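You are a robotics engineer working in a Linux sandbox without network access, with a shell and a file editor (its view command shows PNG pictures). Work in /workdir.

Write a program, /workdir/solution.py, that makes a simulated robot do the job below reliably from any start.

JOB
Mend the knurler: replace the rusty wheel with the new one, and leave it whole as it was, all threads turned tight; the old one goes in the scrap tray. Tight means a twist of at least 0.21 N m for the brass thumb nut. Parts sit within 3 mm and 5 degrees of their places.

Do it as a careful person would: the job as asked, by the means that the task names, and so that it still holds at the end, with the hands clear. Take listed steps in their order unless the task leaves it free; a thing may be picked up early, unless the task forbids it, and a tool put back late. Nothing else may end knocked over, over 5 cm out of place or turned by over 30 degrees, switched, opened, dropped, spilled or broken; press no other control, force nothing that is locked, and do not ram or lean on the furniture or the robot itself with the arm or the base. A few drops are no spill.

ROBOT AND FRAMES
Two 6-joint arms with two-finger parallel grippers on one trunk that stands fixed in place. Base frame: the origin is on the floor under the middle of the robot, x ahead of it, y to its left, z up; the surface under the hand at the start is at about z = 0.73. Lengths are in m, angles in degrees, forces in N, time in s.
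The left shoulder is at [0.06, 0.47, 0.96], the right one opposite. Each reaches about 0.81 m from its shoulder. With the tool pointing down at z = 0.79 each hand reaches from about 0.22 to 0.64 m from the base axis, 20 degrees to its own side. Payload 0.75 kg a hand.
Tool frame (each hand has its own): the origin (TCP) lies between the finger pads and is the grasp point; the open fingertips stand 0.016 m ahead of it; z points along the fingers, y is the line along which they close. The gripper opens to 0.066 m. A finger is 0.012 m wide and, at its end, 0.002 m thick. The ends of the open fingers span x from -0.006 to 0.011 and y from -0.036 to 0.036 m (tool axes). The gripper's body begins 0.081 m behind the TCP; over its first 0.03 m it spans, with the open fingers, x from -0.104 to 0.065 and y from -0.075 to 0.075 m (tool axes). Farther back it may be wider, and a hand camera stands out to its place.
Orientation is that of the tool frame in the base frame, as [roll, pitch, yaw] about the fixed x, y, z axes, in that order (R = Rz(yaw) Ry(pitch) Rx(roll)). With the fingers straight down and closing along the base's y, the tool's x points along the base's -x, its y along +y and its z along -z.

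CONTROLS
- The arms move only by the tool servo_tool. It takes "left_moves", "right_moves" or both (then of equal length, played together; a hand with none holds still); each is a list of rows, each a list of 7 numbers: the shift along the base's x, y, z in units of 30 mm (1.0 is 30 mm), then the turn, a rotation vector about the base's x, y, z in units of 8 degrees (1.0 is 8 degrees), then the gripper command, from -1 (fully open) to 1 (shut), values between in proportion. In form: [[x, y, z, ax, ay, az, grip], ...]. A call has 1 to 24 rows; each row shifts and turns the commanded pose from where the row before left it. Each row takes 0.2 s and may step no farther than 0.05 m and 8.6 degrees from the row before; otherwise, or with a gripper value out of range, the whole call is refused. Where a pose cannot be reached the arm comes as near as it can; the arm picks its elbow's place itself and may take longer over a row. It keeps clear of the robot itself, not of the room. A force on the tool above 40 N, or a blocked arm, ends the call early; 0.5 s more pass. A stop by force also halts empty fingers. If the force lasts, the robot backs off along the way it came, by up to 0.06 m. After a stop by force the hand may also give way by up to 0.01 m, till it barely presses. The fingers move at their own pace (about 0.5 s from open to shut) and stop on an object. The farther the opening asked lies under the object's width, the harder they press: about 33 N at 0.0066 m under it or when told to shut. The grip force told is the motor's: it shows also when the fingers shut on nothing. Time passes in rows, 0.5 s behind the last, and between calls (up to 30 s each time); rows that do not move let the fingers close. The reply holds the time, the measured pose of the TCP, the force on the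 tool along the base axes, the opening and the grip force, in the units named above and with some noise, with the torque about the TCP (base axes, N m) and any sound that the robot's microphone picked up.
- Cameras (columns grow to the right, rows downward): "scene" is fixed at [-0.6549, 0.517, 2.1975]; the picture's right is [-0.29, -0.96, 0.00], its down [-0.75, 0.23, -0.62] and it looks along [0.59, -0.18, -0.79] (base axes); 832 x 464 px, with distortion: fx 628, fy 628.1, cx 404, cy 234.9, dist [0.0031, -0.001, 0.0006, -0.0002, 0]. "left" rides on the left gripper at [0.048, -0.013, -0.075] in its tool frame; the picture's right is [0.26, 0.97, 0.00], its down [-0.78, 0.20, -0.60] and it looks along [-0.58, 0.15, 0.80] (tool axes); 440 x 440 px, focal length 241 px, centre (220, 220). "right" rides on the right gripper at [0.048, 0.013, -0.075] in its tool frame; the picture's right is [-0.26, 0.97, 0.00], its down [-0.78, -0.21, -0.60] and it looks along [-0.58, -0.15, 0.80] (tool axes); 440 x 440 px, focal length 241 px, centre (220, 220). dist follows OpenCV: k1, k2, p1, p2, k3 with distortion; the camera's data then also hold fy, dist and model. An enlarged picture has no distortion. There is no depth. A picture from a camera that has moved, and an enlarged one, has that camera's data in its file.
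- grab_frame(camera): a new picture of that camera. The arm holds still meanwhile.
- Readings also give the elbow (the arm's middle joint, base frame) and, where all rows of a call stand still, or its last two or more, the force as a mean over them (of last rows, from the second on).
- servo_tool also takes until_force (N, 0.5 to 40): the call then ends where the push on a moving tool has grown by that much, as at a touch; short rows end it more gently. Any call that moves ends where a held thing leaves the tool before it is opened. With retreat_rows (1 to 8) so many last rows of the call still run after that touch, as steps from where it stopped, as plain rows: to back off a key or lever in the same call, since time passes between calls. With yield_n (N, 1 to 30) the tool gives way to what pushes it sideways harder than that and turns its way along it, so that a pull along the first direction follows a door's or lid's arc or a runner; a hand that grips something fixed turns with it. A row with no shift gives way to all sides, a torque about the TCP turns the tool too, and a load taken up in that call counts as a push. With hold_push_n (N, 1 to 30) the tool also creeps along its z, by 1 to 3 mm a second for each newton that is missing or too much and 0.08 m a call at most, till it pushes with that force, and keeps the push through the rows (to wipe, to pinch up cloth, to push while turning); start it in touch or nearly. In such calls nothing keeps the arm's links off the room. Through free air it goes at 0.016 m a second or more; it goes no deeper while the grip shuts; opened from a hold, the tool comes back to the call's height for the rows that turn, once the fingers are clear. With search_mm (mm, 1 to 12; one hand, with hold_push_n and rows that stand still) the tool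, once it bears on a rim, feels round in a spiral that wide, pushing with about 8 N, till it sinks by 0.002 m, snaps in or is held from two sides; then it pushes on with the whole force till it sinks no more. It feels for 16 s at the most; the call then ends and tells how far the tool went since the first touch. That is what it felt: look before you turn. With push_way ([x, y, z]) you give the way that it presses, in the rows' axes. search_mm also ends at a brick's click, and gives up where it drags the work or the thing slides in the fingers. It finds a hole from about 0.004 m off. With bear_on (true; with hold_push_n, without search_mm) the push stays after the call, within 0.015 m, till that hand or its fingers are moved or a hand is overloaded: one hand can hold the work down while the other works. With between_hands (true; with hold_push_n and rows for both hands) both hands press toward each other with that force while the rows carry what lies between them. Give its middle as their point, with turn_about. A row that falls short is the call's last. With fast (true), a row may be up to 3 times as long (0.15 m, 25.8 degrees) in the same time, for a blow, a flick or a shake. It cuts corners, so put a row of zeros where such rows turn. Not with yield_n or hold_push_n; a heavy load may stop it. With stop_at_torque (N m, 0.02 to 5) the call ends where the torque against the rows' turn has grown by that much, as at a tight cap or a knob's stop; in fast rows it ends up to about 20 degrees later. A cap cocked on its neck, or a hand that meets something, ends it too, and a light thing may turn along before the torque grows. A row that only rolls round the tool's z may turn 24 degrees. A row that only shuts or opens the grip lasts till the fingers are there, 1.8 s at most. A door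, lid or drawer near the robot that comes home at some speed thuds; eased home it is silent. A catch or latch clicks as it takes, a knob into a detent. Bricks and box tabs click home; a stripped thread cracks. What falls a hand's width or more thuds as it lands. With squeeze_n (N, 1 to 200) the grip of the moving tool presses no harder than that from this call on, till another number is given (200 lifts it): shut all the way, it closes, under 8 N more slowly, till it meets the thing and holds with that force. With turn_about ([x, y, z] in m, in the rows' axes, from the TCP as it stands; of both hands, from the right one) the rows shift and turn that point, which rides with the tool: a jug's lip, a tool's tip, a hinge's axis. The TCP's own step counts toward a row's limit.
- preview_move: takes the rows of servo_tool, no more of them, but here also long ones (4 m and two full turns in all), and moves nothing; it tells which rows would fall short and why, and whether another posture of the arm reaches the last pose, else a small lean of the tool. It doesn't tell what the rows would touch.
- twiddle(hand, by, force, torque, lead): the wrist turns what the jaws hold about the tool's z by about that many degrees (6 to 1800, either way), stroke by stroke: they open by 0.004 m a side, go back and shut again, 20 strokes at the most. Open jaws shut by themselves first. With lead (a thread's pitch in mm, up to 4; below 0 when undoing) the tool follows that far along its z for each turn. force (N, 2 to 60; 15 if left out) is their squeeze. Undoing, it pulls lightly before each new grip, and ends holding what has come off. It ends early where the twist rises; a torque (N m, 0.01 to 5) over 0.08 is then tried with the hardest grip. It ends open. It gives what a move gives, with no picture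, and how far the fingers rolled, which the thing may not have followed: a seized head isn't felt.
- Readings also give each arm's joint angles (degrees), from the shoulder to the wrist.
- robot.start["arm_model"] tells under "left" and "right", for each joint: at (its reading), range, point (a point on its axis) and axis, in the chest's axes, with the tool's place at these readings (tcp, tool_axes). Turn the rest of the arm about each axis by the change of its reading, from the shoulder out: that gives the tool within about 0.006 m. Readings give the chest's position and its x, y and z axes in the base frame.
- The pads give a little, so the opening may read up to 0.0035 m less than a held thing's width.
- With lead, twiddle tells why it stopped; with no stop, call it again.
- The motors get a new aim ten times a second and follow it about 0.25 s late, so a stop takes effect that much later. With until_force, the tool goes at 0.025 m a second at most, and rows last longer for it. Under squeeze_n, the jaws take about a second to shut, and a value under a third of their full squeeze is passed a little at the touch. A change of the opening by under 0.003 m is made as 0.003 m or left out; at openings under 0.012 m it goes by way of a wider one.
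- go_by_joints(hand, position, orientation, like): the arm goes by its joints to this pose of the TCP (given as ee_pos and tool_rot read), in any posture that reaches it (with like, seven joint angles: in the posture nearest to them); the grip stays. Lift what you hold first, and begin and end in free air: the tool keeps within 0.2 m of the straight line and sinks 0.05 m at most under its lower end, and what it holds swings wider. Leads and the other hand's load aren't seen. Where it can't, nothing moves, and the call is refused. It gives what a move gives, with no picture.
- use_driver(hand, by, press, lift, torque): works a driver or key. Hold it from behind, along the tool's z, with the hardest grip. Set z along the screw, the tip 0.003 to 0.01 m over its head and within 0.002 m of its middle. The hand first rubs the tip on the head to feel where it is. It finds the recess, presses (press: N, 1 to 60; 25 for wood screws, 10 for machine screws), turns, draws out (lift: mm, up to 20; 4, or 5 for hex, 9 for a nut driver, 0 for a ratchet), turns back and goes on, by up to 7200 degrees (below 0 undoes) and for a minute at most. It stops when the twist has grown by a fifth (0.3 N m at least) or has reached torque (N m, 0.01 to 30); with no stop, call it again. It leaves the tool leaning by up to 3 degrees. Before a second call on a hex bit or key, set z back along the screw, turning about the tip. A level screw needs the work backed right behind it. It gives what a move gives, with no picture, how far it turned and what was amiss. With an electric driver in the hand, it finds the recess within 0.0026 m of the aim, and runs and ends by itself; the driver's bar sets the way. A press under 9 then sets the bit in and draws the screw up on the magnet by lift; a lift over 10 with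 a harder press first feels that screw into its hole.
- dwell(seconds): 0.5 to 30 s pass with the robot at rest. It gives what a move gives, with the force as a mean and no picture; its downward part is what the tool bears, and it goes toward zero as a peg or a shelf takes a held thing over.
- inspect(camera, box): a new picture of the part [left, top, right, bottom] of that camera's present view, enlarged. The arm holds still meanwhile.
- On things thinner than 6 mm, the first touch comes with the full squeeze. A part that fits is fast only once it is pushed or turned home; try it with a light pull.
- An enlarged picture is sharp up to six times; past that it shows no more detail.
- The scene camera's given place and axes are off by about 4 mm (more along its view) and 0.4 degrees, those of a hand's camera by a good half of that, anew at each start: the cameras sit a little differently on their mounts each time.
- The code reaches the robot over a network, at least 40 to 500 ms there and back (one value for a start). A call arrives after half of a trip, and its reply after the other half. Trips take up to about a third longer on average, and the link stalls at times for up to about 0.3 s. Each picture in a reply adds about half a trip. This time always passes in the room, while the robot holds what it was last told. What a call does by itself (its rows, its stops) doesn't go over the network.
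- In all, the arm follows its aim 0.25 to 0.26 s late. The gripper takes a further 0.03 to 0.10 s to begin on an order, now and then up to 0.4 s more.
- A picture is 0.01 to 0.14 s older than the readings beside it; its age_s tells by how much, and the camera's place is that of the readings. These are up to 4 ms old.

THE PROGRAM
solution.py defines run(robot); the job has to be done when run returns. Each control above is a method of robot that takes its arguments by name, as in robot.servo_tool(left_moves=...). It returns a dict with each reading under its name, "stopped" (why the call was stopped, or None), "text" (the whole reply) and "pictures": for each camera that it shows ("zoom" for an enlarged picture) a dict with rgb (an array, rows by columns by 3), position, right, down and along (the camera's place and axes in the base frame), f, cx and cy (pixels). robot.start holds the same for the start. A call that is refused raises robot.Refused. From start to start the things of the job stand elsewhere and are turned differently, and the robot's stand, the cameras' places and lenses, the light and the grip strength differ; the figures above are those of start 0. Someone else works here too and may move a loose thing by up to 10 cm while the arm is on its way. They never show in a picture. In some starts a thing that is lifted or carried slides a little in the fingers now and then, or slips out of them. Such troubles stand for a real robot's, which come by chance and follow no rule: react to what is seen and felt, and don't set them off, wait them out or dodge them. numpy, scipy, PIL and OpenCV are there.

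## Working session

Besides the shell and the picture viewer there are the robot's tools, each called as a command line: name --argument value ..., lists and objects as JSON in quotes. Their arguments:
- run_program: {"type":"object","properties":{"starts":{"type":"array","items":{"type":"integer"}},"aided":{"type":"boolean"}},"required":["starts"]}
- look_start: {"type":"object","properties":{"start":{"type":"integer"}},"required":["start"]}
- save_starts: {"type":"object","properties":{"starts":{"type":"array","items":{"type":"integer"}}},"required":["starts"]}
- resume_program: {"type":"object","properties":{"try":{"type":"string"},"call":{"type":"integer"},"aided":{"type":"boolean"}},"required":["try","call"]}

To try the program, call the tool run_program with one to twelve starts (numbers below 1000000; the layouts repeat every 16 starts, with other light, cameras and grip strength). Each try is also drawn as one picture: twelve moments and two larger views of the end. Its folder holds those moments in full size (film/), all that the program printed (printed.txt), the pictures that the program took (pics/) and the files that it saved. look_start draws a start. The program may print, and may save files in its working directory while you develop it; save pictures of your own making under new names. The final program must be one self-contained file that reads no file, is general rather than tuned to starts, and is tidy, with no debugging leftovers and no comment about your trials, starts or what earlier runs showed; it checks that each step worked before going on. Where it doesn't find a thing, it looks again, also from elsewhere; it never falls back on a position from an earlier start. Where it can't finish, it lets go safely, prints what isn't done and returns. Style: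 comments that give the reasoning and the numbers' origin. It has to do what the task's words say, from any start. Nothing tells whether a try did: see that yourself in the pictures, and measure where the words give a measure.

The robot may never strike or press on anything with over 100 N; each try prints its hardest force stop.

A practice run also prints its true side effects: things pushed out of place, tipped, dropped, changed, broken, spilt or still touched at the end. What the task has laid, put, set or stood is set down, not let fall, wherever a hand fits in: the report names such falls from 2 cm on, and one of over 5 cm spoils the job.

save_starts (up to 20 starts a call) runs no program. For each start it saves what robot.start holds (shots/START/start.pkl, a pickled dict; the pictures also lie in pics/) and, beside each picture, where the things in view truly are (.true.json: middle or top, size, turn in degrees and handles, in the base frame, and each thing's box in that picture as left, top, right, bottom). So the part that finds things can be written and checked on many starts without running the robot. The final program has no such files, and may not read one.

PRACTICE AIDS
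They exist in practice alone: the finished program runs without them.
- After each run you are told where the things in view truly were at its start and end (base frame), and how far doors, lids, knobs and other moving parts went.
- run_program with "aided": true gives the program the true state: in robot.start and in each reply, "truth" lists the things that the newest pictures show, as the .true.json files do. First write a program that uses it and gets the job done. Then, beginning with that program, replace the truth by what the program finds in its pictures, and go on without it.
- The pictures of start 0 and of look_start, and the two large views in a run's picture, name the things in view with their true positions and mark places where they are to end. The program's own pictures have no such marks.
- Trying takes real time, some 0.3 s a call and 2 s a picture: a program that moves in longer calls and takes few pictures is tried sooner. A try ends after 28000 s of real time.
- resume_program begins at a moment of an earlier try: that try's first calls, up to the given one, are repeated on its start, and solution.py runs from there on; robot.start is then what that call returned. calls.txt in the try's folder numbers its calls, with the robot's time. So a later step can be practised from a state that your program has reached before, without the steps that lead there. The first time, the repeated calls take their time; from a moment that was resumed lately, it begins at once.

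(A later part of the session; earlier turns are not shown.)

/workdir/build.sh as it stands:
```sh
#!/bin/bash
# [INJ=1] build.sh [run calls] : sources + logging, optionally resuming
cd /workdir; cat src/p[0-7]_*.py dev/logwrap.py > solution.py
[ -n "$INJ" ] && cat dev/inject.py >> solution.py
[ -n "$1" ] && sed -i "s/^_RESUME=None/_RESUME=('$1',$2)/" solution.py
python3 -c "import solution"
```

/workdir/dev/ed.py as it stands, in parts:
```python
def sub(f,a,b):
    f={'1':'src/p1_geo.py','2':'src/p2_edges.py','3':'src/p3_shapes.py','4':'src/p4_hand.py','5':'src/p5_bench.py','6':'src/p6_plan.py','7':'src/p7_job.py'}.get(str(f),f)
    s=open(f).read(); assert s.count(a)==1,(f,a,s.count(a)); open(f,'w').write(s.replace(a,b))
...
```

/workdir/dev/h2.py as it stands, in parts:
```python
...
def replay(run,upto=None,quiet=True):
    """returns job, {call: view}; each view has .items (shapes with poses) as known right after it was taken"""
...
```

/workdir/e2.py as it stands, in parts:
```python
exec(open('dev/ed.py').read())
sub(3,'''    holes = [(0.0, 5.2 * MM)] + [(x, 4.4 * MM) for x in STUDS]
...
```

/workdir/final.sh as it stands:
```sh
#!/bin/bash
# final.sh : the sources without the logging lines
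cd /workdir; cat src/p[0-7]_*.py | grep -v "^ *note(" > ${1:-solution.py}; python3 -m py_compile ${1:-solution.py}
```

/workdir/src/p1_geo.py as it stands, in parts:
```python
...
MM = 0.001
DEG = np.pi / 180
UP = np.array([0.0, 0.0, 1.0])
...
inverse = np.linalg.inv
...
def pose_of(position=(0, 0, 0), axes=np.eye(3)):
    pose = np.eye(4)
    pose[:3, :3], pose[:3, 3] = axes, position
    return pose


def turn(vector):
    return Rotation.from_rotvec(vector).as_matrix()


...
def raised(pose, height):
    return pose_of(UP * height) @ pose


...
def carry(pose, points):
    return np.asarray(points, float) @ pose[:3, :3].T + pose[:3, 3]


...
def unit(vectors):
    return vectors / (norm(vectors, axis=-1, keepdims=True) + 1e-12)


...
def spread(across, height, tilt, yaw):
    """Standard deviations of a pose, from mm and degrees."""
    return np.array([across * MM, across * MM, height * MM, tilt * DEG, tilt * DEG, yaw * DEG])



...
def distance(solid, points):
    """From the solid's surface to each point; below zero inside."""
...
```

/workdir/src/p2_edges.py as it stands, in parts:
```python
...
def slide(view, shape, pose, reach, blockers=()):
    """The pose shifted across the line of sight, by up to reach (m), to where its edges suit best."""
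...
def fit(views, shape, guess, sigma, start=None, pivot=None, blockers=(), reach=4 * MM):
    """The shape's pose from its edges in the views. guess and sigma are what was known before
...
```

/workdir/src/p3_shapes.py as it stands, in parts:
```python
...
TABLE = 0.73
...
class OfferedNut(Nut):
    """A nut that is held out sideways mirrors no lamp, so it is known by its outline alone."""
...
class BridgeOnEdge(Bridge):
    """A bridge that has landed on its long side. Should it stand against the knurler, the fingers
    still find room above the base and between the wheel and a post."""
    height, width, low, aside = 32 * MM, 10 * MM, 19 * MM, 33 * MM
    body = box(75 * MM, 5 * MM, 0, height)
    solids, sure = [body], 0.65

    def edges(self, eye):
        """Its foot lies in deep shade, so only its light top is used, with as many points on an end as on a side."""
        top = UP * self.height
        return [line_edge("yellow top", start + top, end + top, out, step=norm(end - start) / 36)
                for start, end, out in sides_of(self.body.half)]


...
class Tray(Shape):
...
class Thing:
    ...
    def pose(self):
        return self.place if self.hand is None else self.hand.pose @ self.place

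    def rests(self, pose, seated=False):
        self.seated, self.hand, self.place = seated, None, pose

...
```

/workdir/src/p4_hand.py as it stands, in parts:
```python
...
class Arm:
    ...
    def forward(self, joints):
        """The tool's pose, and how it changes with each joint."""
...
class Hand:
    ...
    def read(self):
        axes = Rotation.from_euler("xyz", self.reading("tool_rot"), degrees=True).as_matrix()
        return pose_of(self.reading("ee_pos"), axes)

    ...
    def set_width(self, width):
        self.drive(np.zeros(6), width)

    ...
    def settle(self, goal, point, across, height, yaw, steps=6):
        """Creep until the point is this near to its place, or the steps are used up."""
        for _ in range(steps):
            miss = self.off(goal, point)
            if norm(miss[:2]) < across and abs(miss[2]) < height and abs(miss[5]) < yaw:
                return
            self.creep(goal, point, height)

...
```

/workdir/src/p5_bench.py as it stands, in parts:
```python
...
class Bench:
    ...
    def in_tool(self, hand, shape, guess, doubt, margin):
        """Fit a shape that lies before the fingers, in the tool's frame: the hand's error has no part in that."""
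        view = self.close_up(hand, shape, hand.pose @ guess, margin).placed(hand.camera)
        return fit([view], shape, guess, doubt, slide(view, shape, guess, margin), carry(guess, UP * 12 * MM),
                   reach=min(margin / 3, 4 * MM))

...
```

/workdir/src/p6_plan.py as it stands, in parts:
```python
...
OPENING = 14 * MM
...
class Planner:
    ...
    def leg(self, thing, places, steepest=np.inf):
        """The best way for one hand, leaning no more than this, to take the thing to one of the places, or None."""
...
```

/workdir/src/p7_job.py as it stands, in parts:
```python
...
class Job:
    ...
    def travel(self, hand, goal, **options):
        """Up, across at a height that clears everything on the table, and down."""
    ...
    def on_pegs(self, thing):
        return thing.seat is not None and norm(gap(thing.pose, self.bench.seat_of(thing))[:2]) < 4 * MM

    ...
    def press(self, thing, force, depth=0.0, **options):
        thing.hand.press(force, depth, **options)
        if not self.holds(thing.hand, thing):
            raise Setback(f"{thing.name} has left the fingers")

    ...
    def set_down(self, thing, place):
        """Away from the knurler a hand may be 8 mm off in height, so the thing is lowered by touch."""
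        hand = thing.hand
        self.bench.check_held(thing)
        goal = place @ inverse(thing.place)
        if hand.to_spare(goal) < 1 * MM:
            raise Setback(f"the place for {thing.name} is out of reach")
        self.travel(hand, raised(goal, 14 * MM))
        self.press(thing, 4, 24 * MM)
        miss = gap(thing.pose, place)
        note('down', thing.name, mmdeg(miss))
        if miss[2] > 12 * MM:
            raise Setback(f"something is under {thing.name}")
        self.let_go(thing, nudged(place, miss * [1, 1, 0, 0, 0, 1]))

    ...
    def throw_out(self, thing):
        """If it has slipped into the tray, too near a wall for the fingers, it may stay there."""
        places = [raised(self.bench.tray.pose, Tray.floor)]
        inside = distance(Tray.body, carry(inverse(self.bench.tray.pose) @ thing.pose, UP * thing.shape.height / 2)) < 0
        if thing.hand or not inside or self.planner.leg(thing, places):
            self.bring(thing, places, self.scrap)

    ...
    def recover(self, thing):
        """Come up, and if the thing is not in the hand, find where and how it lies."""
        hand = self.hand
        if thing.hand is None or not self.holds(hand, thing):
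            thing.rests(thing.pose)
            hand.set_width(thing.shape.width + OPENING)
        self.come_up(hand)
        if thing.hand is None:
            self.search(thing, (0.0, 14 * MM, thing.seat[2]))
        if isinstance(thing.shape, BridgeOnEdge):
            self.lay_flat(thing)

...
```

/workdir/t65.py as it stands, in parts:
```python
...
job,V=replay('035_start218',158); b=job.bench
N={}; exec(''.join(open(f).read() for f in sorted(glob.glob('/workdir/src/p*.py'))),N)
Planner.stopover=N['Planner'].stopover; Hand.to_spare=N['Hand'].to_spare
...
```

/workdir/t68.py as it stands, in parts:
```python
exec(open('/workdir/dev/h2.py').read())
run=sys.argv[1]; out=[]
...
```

```bash
cd /workdir && cat dev/ed.py && python3 - <<'E'
exec(open('dev/ed.py').read())
sub(7,'''        """Away from the knurler a hand may be 8 mm off in height, so the thing is lowered by touch."""''','''        """Away from the knurler a hand may be 10 mm off in height, so the thing is lowered by touch."""''')
sub(7,'''        self.travel(hand, raised(goal, 14 * MM))
        self.press(thing, 4, 24 * MM)''','''        self.travel(hand, raised(goal, 18 * MM))
        self.press(thing, 4, 28 * MM)''')
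sub(7,"if miss[2] > 12 * MM:","if miss[2] > 15 * MM:")
sub(7,'''        places = [raised(self.bench.tray.pose, Tray.floor)]
        inside = distance(Tray.body, carry(inverse(self.bench.tray.pose) @ thing.pose, UP * thing.shape.height / 2)) < 0
''','''        tray = self.bench.tray.pose
        places = [raised(tray, TABLE + Tray.floor - tray[2, 3])]
        inside = distance(Tray.body, carry(inverse(tray) @ thing.pose, UP * thing.shape.height / 2)) < 0
''')
sub(7,'''            thing.rests(thing.pose)
            hand.set_width(thing.shape.width + OPENING)
''','''            # What has left the fingers is first sought straight below, on its seat or on the table.
            fall = thing.pose[2, 3] - TABLE - thing.seat[2] * self.on_pegs(thing) if thing.hand else 0
            thing.rests(raised(thing.pose, -fall))
            hand.set_width(thing.shape.width + OPENING)
''')
sub(3,'''    """A bridge that has landed on its long side. Should it stand against the knurler, the fingers
    still find room above the base and between the wheel and a post."""
    height, width, low, aside = 32 * MM, 10 * MM, 19 * MM, 33 * MM''','''    """A bridge that has landed on its long side. Should it stand against the knurler, the fingers
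    still find room above the base and between the wheel and a post; its near end is then under the camera."""
    height, width, low, aside = 32 * MM, 10 * MM, 19 * MM, -33 * MM''')
E
cat src/p1_geo.py | sed -n 1,152p
```

```text
def sub(f,a,b):
    f={'1':'src/p1_geo.py','2':'src/p2_edges.py','3':'src/p3_shapes.py','4':'src/p4_hand.py','5':'src/p5_bench.py','6':'src/p6_plan.py','7':'src/p7_job.py'}.get(str(f),f)
    s=open(f).read(); assert s.count(a)==1,(f,a,s.count(a)); open(f,'w').write(s.replace(a,b))
def between(f,a,b,new):
    f={'1':'src/p1_geo.py','2':'src/p2_edges.py','3':'src/p3_shapes.py','4':'src/p4_hand.py','5':'src/p5_bench.py','6':'src/p6_plan.py','7':'src/p7_job.py'}.get(str(f),f)
    s=open(f).read(); assert s.count(a)==1,(f,a,s.count(a)); i=s.index(a); j=s.index(b,i+len(a)); open(f,'w').write(s[:i]+new+s[j:])
import copy
from collections import namedtuple
from contextlib import suppress
from itertools import product

import cv2
import numpy as np
from scipy.spatial.transform import Rotation

MM = 0.001
DEG = np.pi / 180
UP = np.array([0.0, 0.0, 1.0])


class Setback(Exception):
    """A step went wrong, and can be begun anew."""


class Trouble(Exception):
    """The job cannot be finished."""


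# ---------------------------------------------------------------- poses (4 x 4 matrices)

inverse = np.linalg.inv
norm = np.linalg.norm


def pose_of(position=(0, 0, 0), axes=np.eye(3)):
    pose = np.eye(4)
    pose[:3, :3], pose[:3, 3] = axes, position
    return pose


def turn(vector):
    return Rotation.from_rotvec(vector).as_matrix()


def level(position, yaw=0.0):
    return pose_of(position, turn(UP * yaw))


def raised(pose, height):
    return pose_of(UP * height) @ pose


def turned(pose, angle):
    """The pose turned about its own z."""
    return pose @ level((0, 0, 0), angle)


def carry(pose, points):
    return np.asarray(points, float) @ pose[:3, :3].T + pose[:3, 3]


def nudged(pose, change, pivot=None):
    """The pose shifted by change[:3] and turned by change[3:] about the pivot (or its origin)."""
    pivot = pose[:3, 3] if pivot is None else pivot
    axes = turn(change[3:])
    return pose_of(pivot + change[:3] - axes @ pivot, axes) @ pose


def gap(goal, pose):
    """The change that nudges pose into goal."""
    twist = Rotation.from_matrix(goal[:3, :3] @ pose[:3, :3].T).as_rotvec()
    return np.r_[goal[:3, 3] - pose[:3, 3], twist]


def yaw_of(pose):
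    return bearing(pose[:3, 0])


def bearing(way):
    return np.arctan2(way[1], way[0])


def tilt_of(pose):
    return np.arccos(np.clip(pose[2, 2], -1, 1))


def wrapped(angle, period=2 * np.pi):
    return (angle + period / 2) % period - period / 2


def unit(vectors):
    return vectors / (norm(vectors, axis=-1, keepdims=True) + 1e-12)


def square_up(axes):
    left, _, right = np.linalg.svd(axes)
    return left @ right


def pointing(position, yaw, lean=0.0):
    """A tool pose with the fingers down. The camera looks towards yaw, and the fingertips lean
    that way too. The lean is about the closing line, so the pads stay upright."""
    return pose_of(position, turn(UP * yaw) @ turn([0, np.pi - lean, 0]))


def spread(across, height, tilt, yaw):
    """Standard deviations of a pose, from mm and degrees."""
    return np.array([across * MM, across * MM, height * MM, tilt * DEG, tilt * DEG, yaw * DEG])



# ---------------------------------------------------------------- solids

# A box (half its size) or an upright cylinder (radius, radius, half its height).
Solid = namedtuple("Solid", "round middle half")


def box(half_x, half_y, bottom, top, x=0.0, y=0.0):
    return Solid(False, np.array([x, y, (bottom + top) / 2]), np.array([half_x, half_y, (top - bottom) / 2]))


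def cylinder(radius, bottom, top, x=0.0, y=0.0):
    return box(radius, radius, bottom, top, x, y)._replace(round=True)


def widened(solid, margin):
    return solid._replace(half=solid.half + [margin, margin, 0])


def distance(solid, points):
    """From the solid's surface to each point; below zero inside."""
    off = abs(points - solid.middle)
    if solid.round:
        off = np.stack([norm(off[..., :2], axis=-1), 0 * off[..., 1], off[..., 2]], -1)
    off = off - solid.half
    return norm(np.maximum(off, 0), axis=-1) + np.minimum(off.max(-1), 0)


def rim_of(solid):
    """Points round the solid's bottom and top."""
    angle = np.arange(16) * np.pi / 8
    ring = np.column_stack([np.cos(angle), np.sin(angle)])
    if not solid.round:
        ring /= abs(ring).max(1, keepdims=True)
    return solid.middle + solid.half * [[*point, z] for z in (-1, 1) for point in ring]


def hides(solid, points, eye):
    """Which of the points lie behind the solid, seen from eye (all in the solid's frame)."""
    start, way = points - solid.middle, eye - points + 1e-9
    first, second = (-solid.half - start) / way, (solid.half - start) / way
    enter = np.maximum(np.minimum(first, second).max(1), 0)
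    leave = np.minimum(np.maximum(first, second).min(1), 1)
    if not solid.round:
        return enter < leave
    nearest = -(start[:, :2] * way[:, :2]).sum(1) / (way[:, :2] ** 2).sum(1)
    passing = start[:, :2] + np.clip(nearest, enter, leave)[:, None] * way[:, :2]
    return (enter < leave) & (norm(passing, axis=1) < solid.half[0])
```

```bash
cd /workdir && INJ=1 python3 - <<'E'
exec(open('dev/h2.py').read())
replay('042_start350',154,quiet=False)
E
INJ=1 ./build.sh 042_start350 153; sed -n 150,156p runs/042_start350/calls.txt | cut -c1-150
```

```text
[4] balance left 1200 [1.   0.96 0.93]
[6] calibrate left 0.945 [-4.19  2.51  2.87  0.    0.05  0.  ]
[7] fix left True True 0.6606 461 err [-2.52 14.68  0.17 -3.36  0.33  1.86] sig [1.34 1.26 0.7  0.26 0.3  0.14]
[7] anchor [432.79  47.12] -85.86 [array([ 0.  ,  0.  ,  0.17, -3.36,  0.38,  0.  ])]
[9] fix left True True 0.6456 438 err [-4.01  1.03 -1.17 -3.43  0.19 -0.1 ] sig [1.28 1.14 0.96 0.24 0.27 0.12]
[10] check the new wheel Wheel 0.1012 16 [-4.18  0.13 -1.12 -0.05  0.01 -0.  ] sig [2.17 1.08 3.38 0.66 0.66 6.  ]
[11] check the new wheel Wheel 0.03761 10 [-4.99  2.65 -1.02 -0.01 -0.02 -0.  ] sig [2.29 0.51 3.61 0.69 0.69 6.  ]
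[12] check the new wheel Wheel 0.192 27 [-5.5   2.88 -0.61  0.13  0.04 -0.01] sig [2.5  1.56 2.35 0.58 0.64 6.  ]
[13] check the scrap tray Tray 2.366e-25 19 [-0.14 -0.02 -0.01  0.01 -0.   -3.32] sig [1.45 7.92 2.93 0.7  0.69 2.07]
[16] balance right 995 [1.07 1.03 1.02]
[18] calibrate right 0.9286 [-2.52  0.6  -1.59  0.05  0.04 -0.09]
[19] fix right True True 0.8296 516 err [13.31  5.93  0.31  1.42  1.92  4.48] sig [1.13 1.06 0.9  0.22 0.26 0.12]
[20] check the new wheel Wheel 0.9253 86 [ 0.86  2.63 -0.67  0.04  0.22 -0.  ] sig [0.8  0.4  1.48 0.5  0.52 6.  ]
[21] check the scrap tray Tray 0.7193 153 [ 0.91 -1.4  -3.37 -0.03  0.53  0.47] sig [0.5  0.32 1.26 0.63 0.53 0.38]
[21] anchor [428.49  40.71] -89.54 [array([-1.34, -1.35, -1.17, -3.42,  0.3 , -3.78]), array([-1.34, -1.35, -1.17, -3.42,  0.3 , -3.78]), array([1.99, 3.57, 0.31, 1.48, 1.88, 0.8 ])]
[21] found the new wheel [501.99  29.47 729.33] -3.687
[21] found the scrap tray [ 433.63 -130.49  726.63] 80.79
[23] fix right False True 0.9109 317 err [1.55 3.73 1.03 1.45 1.91 0.02] sig [0.27 0.29 0.29 0.17 0.19 0.12]
[27] regrip [ 0.11 -0.92  0.87  0.01  0.12  0.21]
[29] stroke 0.0282 157.5
[30] regrip [-0.39 -0.22  1.58  0.01  0.16 -2.49]
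[32] stroke 0.0289 160
[33] regrip [-0.39 -0.32 -0.31  0.2   0.1  -2.7 ]
[35] stroke 0.0282 159.9
[36] regrip [-1.29 -0.32  1.3  -0.14  0.31 -2.18]
[38] stroke 0.0282 160.1
[40] regrip [-0.69 -0.02  1.52  0.11  0.09  0.21]
[42] stroke 0.0289 157.6
[45] regrip [ 0.31  0.08 -1.77  0.42 -0.24  0.29]
[47] stroke 0.0282 158
[48] pull 14.04 0.5486 [-1.1, -1.6, -4.1] 0.0282
[48] leg a thumb nut right 0.02195 lean 0.1739 True take None put [ 229.75 -120.34    0.  ] 45
[52] held a thumb nut 0.7267 52 [-0.17  0.19 -1.14 -0.01 -2.32 -0.  ] sig [0.54 0.15 0.77 0.47 1.36 0.5 ] at [-0.75  0.19 22.93]
[54] press 4 {} None [-3.4, -1.7, 5.6] 0.0282
[54] down a thumb nut [-3.88 -4.5   1.89 -0.71  0.55 -0.26]
[60] fix left False True 0.7824 298 err [-1.91 -0.29 -0.72 -3.23  0.43 -2.82] sig [0.2  0.21 0.27 0.15 0.17 0.12]
[65] regrip [-0.36  0.49 -0.78 -0.01  0.65  1.26]
[67] stroke 0.0289 163
[68] regrip [ 0.64  0.69  0.43 -0.16  0.41  3.38]
[70] stroke 0.0282 160.2
[72] regrip [-0.66 -0.31  1.04 -0.4   0.78  1.96]
[74] stroke 0.0289 163
[75] regrip [ 0.04  0.79  2.05 -0.33  0.74  3.56]
[77] stroke 0.0286 160
[80] regrip [ 0.44 -0.21 -0.24 -0.52  0.69 -0.14]
[82] stroke 0.0289 164.8
[84] regrip [-1.16  0.89  0.17 -0.05  1.03  1.64]
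[86] stroke 0.0289 163.1
[87] pull 12.55 0.9241 [3.5, -3.8, -3.4] 0.0289
[87] leg a thumb nut left 0.05314 lean 0.4878 True take None put [-179.27    2.94    0.  ] -30
[91] held a thumb nut 0.6937 48 [ 1.34 -0.21 -0.62  0.03 -1.54  0.  ] sig [0.58 0.17 0.87 0.47 1.46 0.5 ] at [ 1.37 -0.21 21.32]
[94] INJECT a thumb nut [-182.54    1.28   13.04] 0
Trying again: the left hand was stopped: injected drop
[94] SETBACK the left hand was stopped: injected drop
[99] fix left True True 0.6629 457 err [-0.88 -0.82 -2.27 -3.54 -0.06 -3.69] sig [1.22 0.93 1.35 0.22 0.26 0.11]
[100] check a thumb nut Nut 0.01496 3 [-12.53 -11.37  -0.65   0.    -0.    -0.  ] sig [1.6  2.29 3.98 0.7  0.7  6.  ]
[101] check a thumb nut UpturnedNut 0.9224 72 [ 2.04 -0.19 -1.39 -0.04 -0.09  0.  ] sig [0.34 0.12 1.65 0.65 0.65 6.  ]
[101] leg a thumb nut left 0.1157 lean 0 True take -45 put [-179.51  -27.06    0.  ] -30
[104] check a thumb nut UpturnedNut 0.8508 69 [-0.01 -1.45 -0.5  -0.14 -0.15 -0.01] sig [0.23 0.16 0.6  0.61 0.62 6.  ]
[108] grip a thumb nut left 0.0286 [-0.55 -0.    0.42  0.   -0.42  0.  ] 33.6
[109] lifted 0.0286 [ 1.28 -1.39  2.37  0.01 -0.21 -0.34] [-0.5, -0.4, -3.6]
[112] held a thumb nut 0.7526 50 [ 1.46 -0.14 -1.76  0.03 -1.66  0.  ] sig [0.42 0.16 0.75 0.46 1.12 0.5 ] at [ 0.91 -0.14 16.66]
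[114] press 4 {} None [-3.1, 1.8, 8.1] 0.0286
[114] down a thumb nut [-2.12  1.27 -0.28  0.2   0.24  0.23]
[117] leg the bridge left 7.442 lean 0 True take -89.54 put [-90.08 -97.78   0.  ] -89.54
[119] fix left False True 0.7684 375 err [-2.2  -0.11 -0.52 -3.28 -0.07 -2.99] sig [0.15 0.14 0.16 0.09 0.12 0.05]
[123] grip the bridge left 0.0316 [ 0.74  0.   -1.03  0.    0.08  0.  ] 33
[126] INJECT the bridge [-1.59 -0.39 91.52] 0
Trying again: the left hand was stopped: injected drop
[126] SETBACK the left hand was stopped: injected drop
[131] fix left True True 0.4702 172 err [-4.6  -0.85 -0.4  -3.01  0.56 -4.16] sig [2.38 1.77 0.9  0.33 0.51 0.2 ]
[132] check the bridge Bridge 0.9393 391 [-0.37 -1.89  1.21 -0.29 -0.87 -0.69] sig [0.15 0.12 0.32 0.4  0.31 0.18]
[132] leg the bridge left 6.157 lean 0 True take -89.88 put [-90.08 -97.78   0.  ] -89.54
replay ended: End('call 134: asked inspect, logged servo_tool') 134
150 256.6 s servo_tool
151 256.7 s grab_frame
152 257.1 s inspect
153 258.8 s inspect
154 262.8 s servo_tool
155 264.3 s servo_tool
156 264.4 s inspect
```

```bash
cd /workdir && sed -i 's#cat src/p\[0-7\]#cat ${SRC:-src}/p[0-7]#' build.sh && rm -rf /tmp/s && cp -r src /tmp/s && python3 - <<'E'
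exec(open('dev/ed.py').read())
sub('/tmp/s/p7_job.py',"* self.on_pegs(thing) if thing.hand else 0","* self.on_pegs(thing) if thing.hand and len(self.hand.link.robot.log)>153 else 0")
E
SRC=/tmp/s INJ=1 ./build.sh 042_start350 153; grep -n "_RESUME=" solution.py
```

```text
1828:_RESUME=('042_start350',153)
```

resume_program --try "042_start350" --call 153

```text
start 350: the program ran to its end; ended at 814 s after 316 calls; force stops 0; side effects: none; picture: runs/043_start350/film.png
truly, at the start (base frame, m): new wheel middle [0.5, 0.023, 0.741], turned -63.0 degrees; yellow bridge middle [0.427, 0.035, 0.786], turned -90.0 degrees; brass thumb nut middle [0.427, 0.093, 0.799], turned -90.0 degrees; brass thumb nut middle [0.427, -0.023, 0.799], turned -90.0 degrees; rusty wheel middle [0.427, 0.035, 0.769], turned -90.0 degrees; scrap tray top [0.43, -0.135, 0.734], turned 81.0 degrees; scrap tray middle [0.43, -0.135, 0.745], turned -99.0 degrees; leaflet middle [0.657, 0.022, 0.863], turned -94.0 degrees; stirrers middle [0.312, 0.34, 0.738], turned -6.0 degrees; red plug middle [0.495, -0.408, 0.737], turned 180.0 degrees; black lids middle [0.437, 0.34, 0.738], turned -90.0 degrees; blue plug middle [0.455, -0.444, 0.737], turned 180.0 degrees; sample box right front ear middle [0.306, 0.43, 0.731], turned to -0.0 degrees (shut 90.0, open 0.0); sample box right side middle [0.408, 0.43, 0.731], turned to 0.0 degrees (shut 90.0, open 0.0); green plug middle [0.615, -0.444, 0.737], turned 180.0 degrees
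truly, at the end (base frame, m): new wheel middle [0.427, 0.035, 0.769], turned -108.0 degrees; yellow bridge middle [0.427, 0.035, 0.786], turned -90.0 degrees; brass thumb nut middle [0.427, 0.093, 0.799], turned 157.0 degrees; brass thumb nut middle [0.427, -0.023, 0.799], turned -50.0 degrees; rusty wheel middle [0.435, -0.13, 0.745], turned -90.0 degrees; scrap tray top [0.431, -0.134, 0.734], turned 81.0 degrees; stirrers middle [0.312, 0.34, 0.738], turned -6.0 degrees; sample box right front ear middle [0.306, 0.43, 0.731], turned to -0.0 degrees (shut 90.0, open 0.0); sample box right side middle [0.408, 0.43, 0.731], turned to 0.0 degrees (shut 90.0, open 0.0); sample box wall top middle [0.281, 0.55, 0.731], turned to -0.0 degrees (shut 90.0, open 0.0); sample box inner wall middle [0.255, 0.55, 0.731], turned to 0.0 degrees (shut 90.0, open 0.0); black lids middle [0.437, 0.34, 0.738], turned -90.0 degrees; sample box front wall middle [0.308, 0.55, 0.731], turned to -0.0 degrees (shut 90.0, open 0.0); blue plug middle [0.455, -0.444, 0.737], turned 180.0 degrees; sample box middle [0.408, 0.55, 0.731], turned -90.0 degrees; red plug middle [0.495, -0.408, 0.737], turned 180.0 degrees
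truly, parts that move: sample box right front ear turns from 90 (shut) to 0 (open) degrees: -0 at the start, -0 to -0 on the way, -0 at the end; sample box right side turns from 90 (shut) to 0 (open) degrees: 0 at the start, 0 to 0 on the way, 0 at the end; sample box inner wall turns from 90 (shut) to 0 (open) degrees: 0 at the start, 0 to 0 on the way, 0 at the end; sample box wall top turns from 90 (shut) to 0 (open) degrees: -0 at the start, -0 to -0 on the way, -0 at the end; sample box front wall turns from 90 (shut) to 0 (open) degrees: -0 at the start, -0 to -0 on the way, -0 at the end; sample box right back ear turns from 90 (shut) to 0 (open) degrees: 0 at the start, 0 to 0 on the way, 0 at the end; sample box right lid wing turns from 90 (shut) to 0 (open) degrees: 0 at the start, 0 to 0 on the way, 0 at the end; sample box back wall turns from 90 (shut) to 0 (open) degrees: -0 at the start, -0 to -0 on the way, -0 at the end
Trying again: the left hand was stopped: injected drop
Trying again: the left hand was stopped: injected drop
Trying again: the left hand was stopped: injected drop
Trying again: the left hand was stopped: injected drop
Trying again: the left hand was stopped: injected drop
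```

```bash
cd /workdir && cp -r src old/src_044 && ./final.sh && wc solution.py && (python3 -m pyflakes solution.py 2>&1 | head; python3 -m pycodestyle --max-line-length=130 solution.py 2>&1 | head -5); grep -n "note\b\|_tb\|mmdeg\|open(\|pickle" solution.py; awk 'length>120{c++} length>m{m=length} END{print c, m}' solution.py; awk 'length>120{print NR": "length}' solution.py | tr '\n' ' '; python3 - <<'E'
import ast,re,collections
src=open('/workdir/solution.py').read(); t=ast.parse(src)
names=collections.Counter(re.findall(r'[A-Za-z_]\w*',src))
for n in ast.walk(t):
    if isinstance(n,(ast.FunctionDef,ast.ClassDef)) and names[n.name]<2: print('unused',n.name)
    if isinstance(n,ast.FunctionDef):
        st={x.id for x in ast.walk(n) if isinstance(x,ast.Name) and isinstance(x.ctx,ast.Store)}|{a.arg for a in n.args.args}
        ld={x.id for x in ast.walk(n) if isinstance(x,ast.Name) and isinstance(x.ctx,ast.Load)}
        u=st-ld-{'_','self'}
        if u: print(n.name,u)
for n in t.body:
    if isinstance(n,ast.Assign):
        for x in ast.walk(n.targets[0]):
            if isinstance(x,ast.Name) and names[x.id]<2: print('unused const',x.id)
E
```

```text
 1793 11063 87300 solution.py
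python3.13: No module named pyflakes
python3.13: No module named pycodestyle
1042:        """Look closely whether the thing lies about at the guess, and if so note just where and how."""
6 132
608: 123 752: 125 864: 127 1047: 130 1423: 124 1642: 132 unused run
edges {'eye'}
edges {'eye'}
edges {'eye'}
edges {'eye'}
hand_over {'_place'}
```

```bash
cd /workdir && awk 'length>120' solution.py; python3 - <<'E'
import re
s=open('/workdir/solution.py').read()
print([s[:m.start()].count('\n') for m in re.finditer(r'\n{4,}',s)])
E
```

```text
        self.droop = np.arcsin(UP @ turn(self.axes[1] * (self.high - self.zero)[1]) @ unit(self.points[2] - self.shoulder))
            poses = [pose_of(first + share * (last - first), self.arm.forward(start + share * (self.aim - start))[0][:3, :3])
        pixels = view.pixels(np.stack(np.meshgrid(np.linspace(0.2, 0.5, 40), np.linspace(-0.2, 0.25, 60), TABLE), -1)[:, :, 0])
            fits = [(fit([view], shape, start, sigma, slide(view, shape, start, 15 * MM, blockers), top, blockers, 3 * MM), shape)
        hand.settle(goal, leg.grasp[:3, 3], 1.2 * MM, min(0.65 * shape.low, 2.5 * MM), (5 if shape.body.round else 1) * DEG)
                found = self.bench.in_tool(taker, OfferedNut(), inverse(taker.pose) @ seen, spread(wide, wide, 0.5, 0.5), wide * MM)
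[108, 358]
```

```bash
cd /workdir && python3 - <<'E'
exec(open('dev/ed.py').read())
import re,glob
sub(4,'''        self.droop = np.arcsin(UP @ turn(self.axes[1] * (self.high - self.zero)[1]) @ unit(self.points[2] - self.shoulder))
''','''        to_stop = turn(self.axes[1] * (self.high - self.zero)[1])
        self.droop = np.arcsin(UP @ to_stop @ unit(self.points[2] - self.shoulder))
''')
sub(4,'''            poses = [pose_of(first + share * (last - first), self.arm.forward(start + share * (self.aim - start))[0][:3, :3])
''','''            poses = [pose_of(first + share * (last - first),
                             self.arm.forward(start + share * (self.aim - start))[0][:3, :3])
''')
sub(4,'''        pixels = view.pixels(np.stack(np.meshgrid(np.linspace(0.2, 0.5, 40), np.linspace(-0.2, 0.25, 60), TABLE), -1)[:, :, 0])
''','''        middle = np.meshgrid(np.linspace(0.2, 0.5, 40), np.linspace(-0.2, 0.25, 60), TABLE)
        pixels = view.pixels(np.stack(middle, -1)[:, :, 0])
''')
sub(5,'''            fits = [(fit([view], shape, start, sigma, slide(view, shape, start, 15 * MM, blockers), top, blockers, 3 * MM), shape)
                    for shape in thing.forms for start in starts]
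''','''            fits = []
            for shape, start in product(thing.forms, starts):
                slid = slide(view, shape, start, 15 * MM, blockers)
                fits.append((fit([view], shape, start, sigma, slid, top, blockers, 3 * MM), shape))
''')
sub(7,'''        hand.settle(goal, leg.grasp[:3, 3], 1.2 * MM, min(0.65 * shape.low, 2.5 * MM), (5 if shape.body.round else 1) * DEG)
''','''        askew = (5 if shape.body.round else 1) * DEG
        hand.settle(goal, leg.grasp[:3, 3], 1.2 * MM, min(0.65 * shape.low, 2.5 * MM), askew)
''')
sub(7,'''                found = self.bench.in_tool(taker, OfferedNut(), inverse(taker.pose) @ seen, spread(wide, wide, 0.5, 0.5), wide * MM)
''','''                guess, doubt = inverse(taker.pose) @ seen, spread(wide, wide, 0.5, 0.5)
                found = self.bench.in_tool(taker, OfferedNut(), guess, doubt, wide * MM)
''')
for f in glob.glob('src/p*.py'):
    s=open(f).read(); s=re.sub(r'\n{4,}','\n\n\n',s); s=s.rstrip('\n')+'\n'; open(f,'w').write(s)
E
head -c 300 src/p2_edges.py | cat -A | head -4; for f in src/p*; do echo $f; head -3 $f | cut -c1-60; done
```

```text
$
# ---------------------------------------------------------------- pictures and edges$
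$
class View:$
src/p0_doc.py
"""Mend the knurler: take off its two thumb nuts and the bri
tray, put the new wheel on the axle, put the bridge back and

src/p1_geo.py
import copy
from collections import namedtuple
from contextlib import suppress
src/p2_edges.py

# ----------------------------------------------------------

src/p3_shapes.py


# ----------------------------------------------------------
src/p4_hand.py

# ----------------------------------------------------------

src/p5_bench.py


# ----------------------------------------------------------
src/p6_plan.py


# ----------------------------------------------------------
src/p7_job.py


# ----------------------------------------------------------
```

```bash
cd /workdir && sed -i '1i\\' src/p2_edges.py src/p4_hand.py && ./final.sh && grep -n -B3 "^# ------" solution.py | grep -v "^--" | awk '{print substr($0,1,50)}' | head -40; python3 - <<'E'
exec(open('/workdir/dev/h2.py').read())
job,V=replay('040_start304',90)
E
rm -rf old/src_044; cp -r src old/src_044; cp solution.py old/final_044.py
```

```text
27-    """The job cannot be finished."""
28-
29-
30:# ---------------------------------------------
109-    return np.array([across * MM, across * MM,
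110-
111-
112:# --------------------------------------------
158-    return (enter < leave) & (norm(passing, ax
159-
160-
161:# --------------------------------------------
359-    return Fit(pose, (count / (sought + 3)).mi
360-
361-
362:# --------------------------------------------
589-        self.seated, self.hand, self.place = F
590-
591-
592:# --------------------------------------------
909-        return self.call("inspect", camera=cam
910-
911-
912:# --------------------------------------------
1122-        return ((points[..., 2] - TABLE) * np
1123-
1124-
1125:# -------------------------------------------
1271-        return next((pose for pose in poses i
1272-
1273-
1274:# -------------------------------------------
replay ended: End('end') 90
```

run_program --starts '[400,401,402,403,404,405,407,408,410,413,414,415]' --aided false

```text
start 400: the program ran to its end; ended at 577 s after 286 calls; force stops 0; side effects: none; picture: runs/044_start400/film.png
truly, at the start (base frame, m): new wheel middle [0.239, 0.137, 0.741], turned -37.0 degrees; yellow bridge middle [0.277, 0.256, 0.786], turned -45.0 degrees; brass thumb nut middle [0.236, 0.297, 0.799], turned -45.0 degrees; brass thumb nut middle [0.318, 0.215, 0.799], turned -45.0 degrees; rusty wheel middle [0.277, 0.256, 0.769], turned -45.0 degrees; scrap tray top [0.386, 0.087, 0.734], turned 129.0 degrees; scrap tray middle [0.386, 0.087, 0.745], turned -51.0 degrees; leaflet middle [0.439, 0.491, 0.863], turned -55.0 degrees; red plug middle [0.639, -0.009, 0.737], turned -135.0 degrees; blue plug middle [0.636, -0.063, 0.737], turned -135.0 degrees
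truly, at the end (base frame, m): new wheel middle [0.278, 0.256, 0.769], turned -84.0 degrees; yellow bridge middle [0.277, 0.256, 0.786], turned -45.0 degrees; brass thumb nut middle [0.236, 0.297, 0.799], turned -41.0 degrees; brass thumb nut middle [0.318, 0.215, 0.799], turned -38.0 degrees; rusty wheel middle [0.391, 0.086, 0.745], turned -59.0 degrees; scrap tray top [0.387, 0.087, 0.734], turned 129.0 degrees; leaflet middle [0.439, 0.491, 0.863], turned -55.0 degrees; sample box right lid wing middle [0.118, 0.669, 0.731], turned to 0.0 degrees (shut 90.0, open 0.0); scrap tray middle [0.387, 0.087, 0.745], turned -51.0 degrees
truly, parts that move: sample box right lid wing turns from 90 (shut) to 0 (open) degrees: 0 at the start, 0 to 0 on the way, 0 at the end; sample box lid turns from 90 (shut) to 0 (open) degrees: 0 at the start, 0 to 0 on the way, 0 at the end; sample box back wall turns from 90 (shut) to 0 (open) degrees: -0 at the start, -0 to -0 on the way, -0 at the end; sample box lid flap turns from 90 (shut) to 0 (open) degrees: 0 at the start, 0 to 0 on the way, 0 at the end

start 401: the program ran to its end; ended at 571 s after 317 calls; force stops 0; side effects: none; picture: runs/044_start401/film.png
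truly, at the start (base frame, m): new wheel middle [0.286, 0.094, 0.741], turned -63.0 degrees; yellow bridge middle [0.377, 0.035, 0.786], turned -90.0 degrees; brass thumb nut middle [0.377, 0.093, 0.799], turned -90.0 degrees; brass thumb nut middle [0.377, -0.023, 0.799], turned -90.0 degrees; rusty wheel middle [0.377, 0.035, 0.769], turned -90.0 degrees; scrap tray top [0.359, -0.128, 0.734], turned 77.0 degrees; scrap tray middle [0.359, -0.128, 0.745], turned -103.0 degrees; stirrers middle [0.262, 0.34, 0.738], turned -6.0 degrees; black lids middle [0.387, 0.34, 0.738], turned -90.0 degrees; leaflet middle [0.672, 0.069, 0.863], turned -71.0 degrees; sample box right front ear middle [0.256, 0.43, 0.731], turned to -0.0 degrees (shut 90.0, open 0.0); sample box right side middle [0.358, 0.43, 0.731], turned to 0.0 degrees (shut 90.0, open 0.0); red plug middle [0.445, -0.408, 0.737], turned 180.0 degrees
truly, at the end (base frame, m): new wheel middle [0.377, 0.035, 0.769], turned -125.0 degrees; yellow bridge middle [0.377, 0.035, 0.786], turned -90.0 degrees; brass thumb nut middle [0.377, 0.093, 0.799], turned -116.0 degrees; brass thumb nut middle [0.377, -0.023, 0.799], turned -64.0 degrees; rusty wheel middle [0.36, -0.129, 0.745], turned -76.0 degrees; scrap tray top [0.359, -0.128, 0.734], turned 77.0 degrees; stirrers middle [0.262, 0.34, 0.738], turned -6.0 degrees; sample box right front ear middle [0.256, 0.43, 0.731], turned to -0.0 degrees (shut 90.0, open 0.0); sample box right side middle [0.358, 0.43, 0.731], turned to 0.0 degrees (shut 90.0, open 0.0); black lids middle [0.387, 0.34, 0.738], turned -90.0 degrees; blue plug middle [0.405, -0.444, 0.737], turned 180.0 degrees; sample box front wall middle [0.258, 0.55, 0.731], turned to -0.0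 degrees (shut 90.0, open 0.0); sample box wall top middle [0.231, 0.55, 0.731], turned to -0.0 degrees (shut 90.0, open 0.0); sample box inner wall middle [0.205, 0.55, 0.731], turned to 0.0 degrees (shut 90.0, open 0.0); red plug middle [0.445, -0.408, 0.737], turned 180.0 degrees; sample box middle [0.358, 0.55, 0.731], turned -90.0 degrees
truly, parts that move: sample box right front ear turns from 90 (shut) to 0 (open) degrees: -0 at the start, -0 to -0 on the way, -0 at the end; sample box right side turns from 90 (shut) to 0 (open) degrees: 0 at the start, 0 to 0 on the way, 0 at the end; sample box front wall turns from 90 (shut) to 0 (open) degrees: -0 at the start, -0 to -0 on the way, -0 at the end; sample box wall top turns from 90 (shut) to 0 (open) degrees: -0 at the start, -0 to -0 on the way, -0 at the end; sample box inner wall turns from 90 (shut) to 0 (open) degrees: 0 at the start, 0 to 0 on the way, 0 at the end; sample box right back ear turns from 90 (shut) to 0 (open) degrees: 0 at the start, 0 to 0 on the way, 0 at the end; sample box right lid wing turns from 90 (shut) to 0 (open) degrees: 0 at the start, 0 to 0 on the way, 0 at the end; sample box back wall turns from 90 (shut) to 0 (open) degrees: -0 at the start, -0 to -0 on the way, -0 at the end
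Trying again: the new wheel no longer lies as it did

start 402: the program ran to its end; ended at 650 s after 339 calls; force stops 0; side effects: none; picture: runs/044_start402/film.png
truly, at the start (base frame, m): new wheel middle [0.418, 0.199, 0.741], turned 180.0 degrees; yellow bridge middle [0.427, 0.035, 0.786], turned -90.0 degrees; brass thumb nut middle [0.427, 0.093, 0.799], turned -90.0 degrees; brass thumb nut middle [0.427, -0.023, 0.799], turned -90.0 degrees; rusty wheel middle [0.427, 0.035, 0.769], turned -90.0 degrees; scrap tray top [0.348, -0.128, 0.734], turned -168.0 degrees; scrap tray middle [0.348, -0.128, 0.745], turned 12.0 degrees; stirrers middle [0.312, 0.34, 0.738], turned -6.0 degrees; black lids middle [0.437, 0.34, 0.738], turned -90.0 degrees; sample box right front ear middle [0.306, 0.43, 0.731], turned to -0.0 degrees (shut 90.0, open 0.0); sample box right side middle [0.408, 0.43, 0.731], turned to 0.0 degrees (shut 90.0, open 0.0); sample box right back ear middle [0.508, 0.43, 0.731], turned to 0.0 degrees (shut 90.0, open 0.0)
truly, at the end (base frame, m): new wheel middle [0.427, 0.035, 0.769], turned 149.0 degrees; yellow bridge middle [0.428, 0.035, 0.786], turned -90.0 degrees; brass thumb nut middle [0.427, 0.093, 0.799], turned -111.0 degrees; brass thumb nut middle [0.427, -0.023, 0.799], turned -45.0 degrees; rusty wheel middle [0.347, -0.131, 0.745], turned -136.0 degrees; scrap tray top [0.348, -0.128, 0.734], turned -168.0 degrees; stirrers middle [0.312, 0.34, 0.738], turned -6.0 degrees; sample box right front ear middle [0.306, 0.43, 0.731], turned to -0.0 degrees (shut 90.0, open 0.0); sample box right side middle [0.408, 0.43, 0.731], turned to 0.0 degrees (shut 90.0, open 0.0); sample box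 inner wall middle [0.255, 0.55, 0.731], turned to 0.0 degrees (shut 90.0, open 0.0); sample box wall top middle [0.281, 0.55, 0.731], turned to -0.0 degrees (shut 90.0, open 0.0); sample box front wall middle [0.308, 0.55, 0.731], turned to -0.0 degrees (shut 90.0, open 0.0); black lids middle [0.437, 0.34, 0.738], turned -90.0 degrees; blue plug middle [0.455, -0.444, 0.737], turned 180.0 degrees; sample box middle [0.408, 0.55, 0.731], turned -90.0 degrees; red plug middle [0.495, -0.408, 0.737], turned 180.0 degrees
truly, parts that move: sample box right front ear turns from 90 (shut) to 0 (open) degrees: -0 at the start, -0 to -0 on the way, -0 at the end; sample box right side turns from 90 (shut) to 0 (open) degrees: 0 at the start, 0 to 0 on the way, 0 at the end; sample box right back ear turns from 90 (shut) to 0 (open) degrees: 0 at the start, 0 to 0 on the way, 0 at the end; sample box inner wall turns from 90 (shut) to 0 (open) degrees: 0 at the start, 0 to 0 on the way, 0 at the end; sample box wall top turns from 90 (shut) to 0 (open) degrees: -0 at the start, -0 to -0 on the way, -0 at the end; sample box front wall turns from 90 (shut) to 0 (open) degrees: -0 at the start, -0 to -0 on the way, -0 at the end; sample box left front ear turns from 90 (shut) to 0 (open) degrees: -0 at the start, -0 to -0 on the way, -0 at the end; sample box right lid wing turns from 90 (shut) to 0 (open) degrees: 0 at the start, 0 to 0 on the way, 0 at the end
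Trying again: the new wheel no longer lies as it did

start 403: the program ran to its end; ended at 632 s after 331 calls; force stops 0; side effects: none; picture: runs/044_start403/film.png
truly, at the start (base frame, m): new wheel middle [0.357, 0.152, 0.741], turned -170.0 degrees; yellow bridge middle [0.377, -0.065, 0.786], turned -90.0 degrees; brass thumb nut middle [0.377, -0.007, 0.799], turned -90.0 degrees; brass thumb nut middle [0.377, -0.123, 0.799], turned -90.0 degrees; rusty wheel middle [0.377, -0.065, 0.769], turned -90.0 degrees; scrap tray top [0.378, -0.241, 0.734], turned 76.0 degrees; black lids middle [0.387, 0.24, 0.738], turned -90.0 degrees; stirrers middle [0.262, 0.24, 0.738], turned -6.0 degrees; scrap tray middle [0.378, -0.241, 0.745], turned -104.0 degrees; sample box right side middle [0.358, 0.33, 0.731], turned to 0.0 degrees (shut 90.0, open 0.0); leaflet middle [0.628, -0.066, 0.863], turned -87.0 degrees; sample box right front ear middle [0.256, 0.33, 0.731], turned to -0.0 degrees (shut 90.0, open 0.0); sample box right back ear middle [0.458, 0.33, 0.731], turned to 0.0 degrees (shut 90.0, open 0.0); sample box right lid wing middle [0.557, 0.34, 0.731], turned to 0.0 degrees (shut 90.0, open 0.0); red plug middle [0.445, -0.508, 0.737], turned 180.0 degrees; sample box middle [0.358, 0.45, 0.731], turned -90.0 degrees
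truly, at the end (base frame, m): new wheel middle [0.377, -0.065, 0.769], turned 174.0 degrees; yellow bridge middle [0.377, -0.064, 0.786], turned -90.0 degrees; brass thumb nut middle [0.377, -0.007, 0.799], turned -89.0 degrees; brass thumb nut middle [0.377, -0.123, 0.799], turned -65.0 degrees; rusty wheel middle [0.376, -0.242, 0.745], turned -91.0 degrees; scrap tray top [0.378, -0.241, 0.734], turned 76.0 degrees; sample box front wall middle [0.258, 0.45, 0.731], turned to -0.0 degrees (shut 90.0, open 0.0); sample box wall top middle [0.231, 0.45, 0.731], turned to -0.0 degrees (shut 90.0, open 0.0); sample box right front ear middle [0.256, 0.33, 0.731], turned to -0.0 degrees (shut 90.0, open 0.0); sample box inner wall middle [0.205, 0.45, 0.731], turned to 0.0 degrees (shut 90.0, open 0.0); sample box middle [0.358, 0.45, 0.731], turned -90.0 degrees; sample box right side middle [0.358, 0.33, 0.731], turned to 0.0 degrees (shut 90.0, open 0.0); stirrers middle [0.262, 0.24, 0.738], turned -6.0 degrees; sample box left front ear middle [0.256, 0.57, 0.731], turned to -0.0 degrees (shut 90.0, open 0.0); scrap tray middle [0.378, -0.241, 0.745], turned -104.0 degrees; sample box left side middle [0.358, 0.57, 0.731], turned to 0.0 degrees (shut 90.0, open 0.0)
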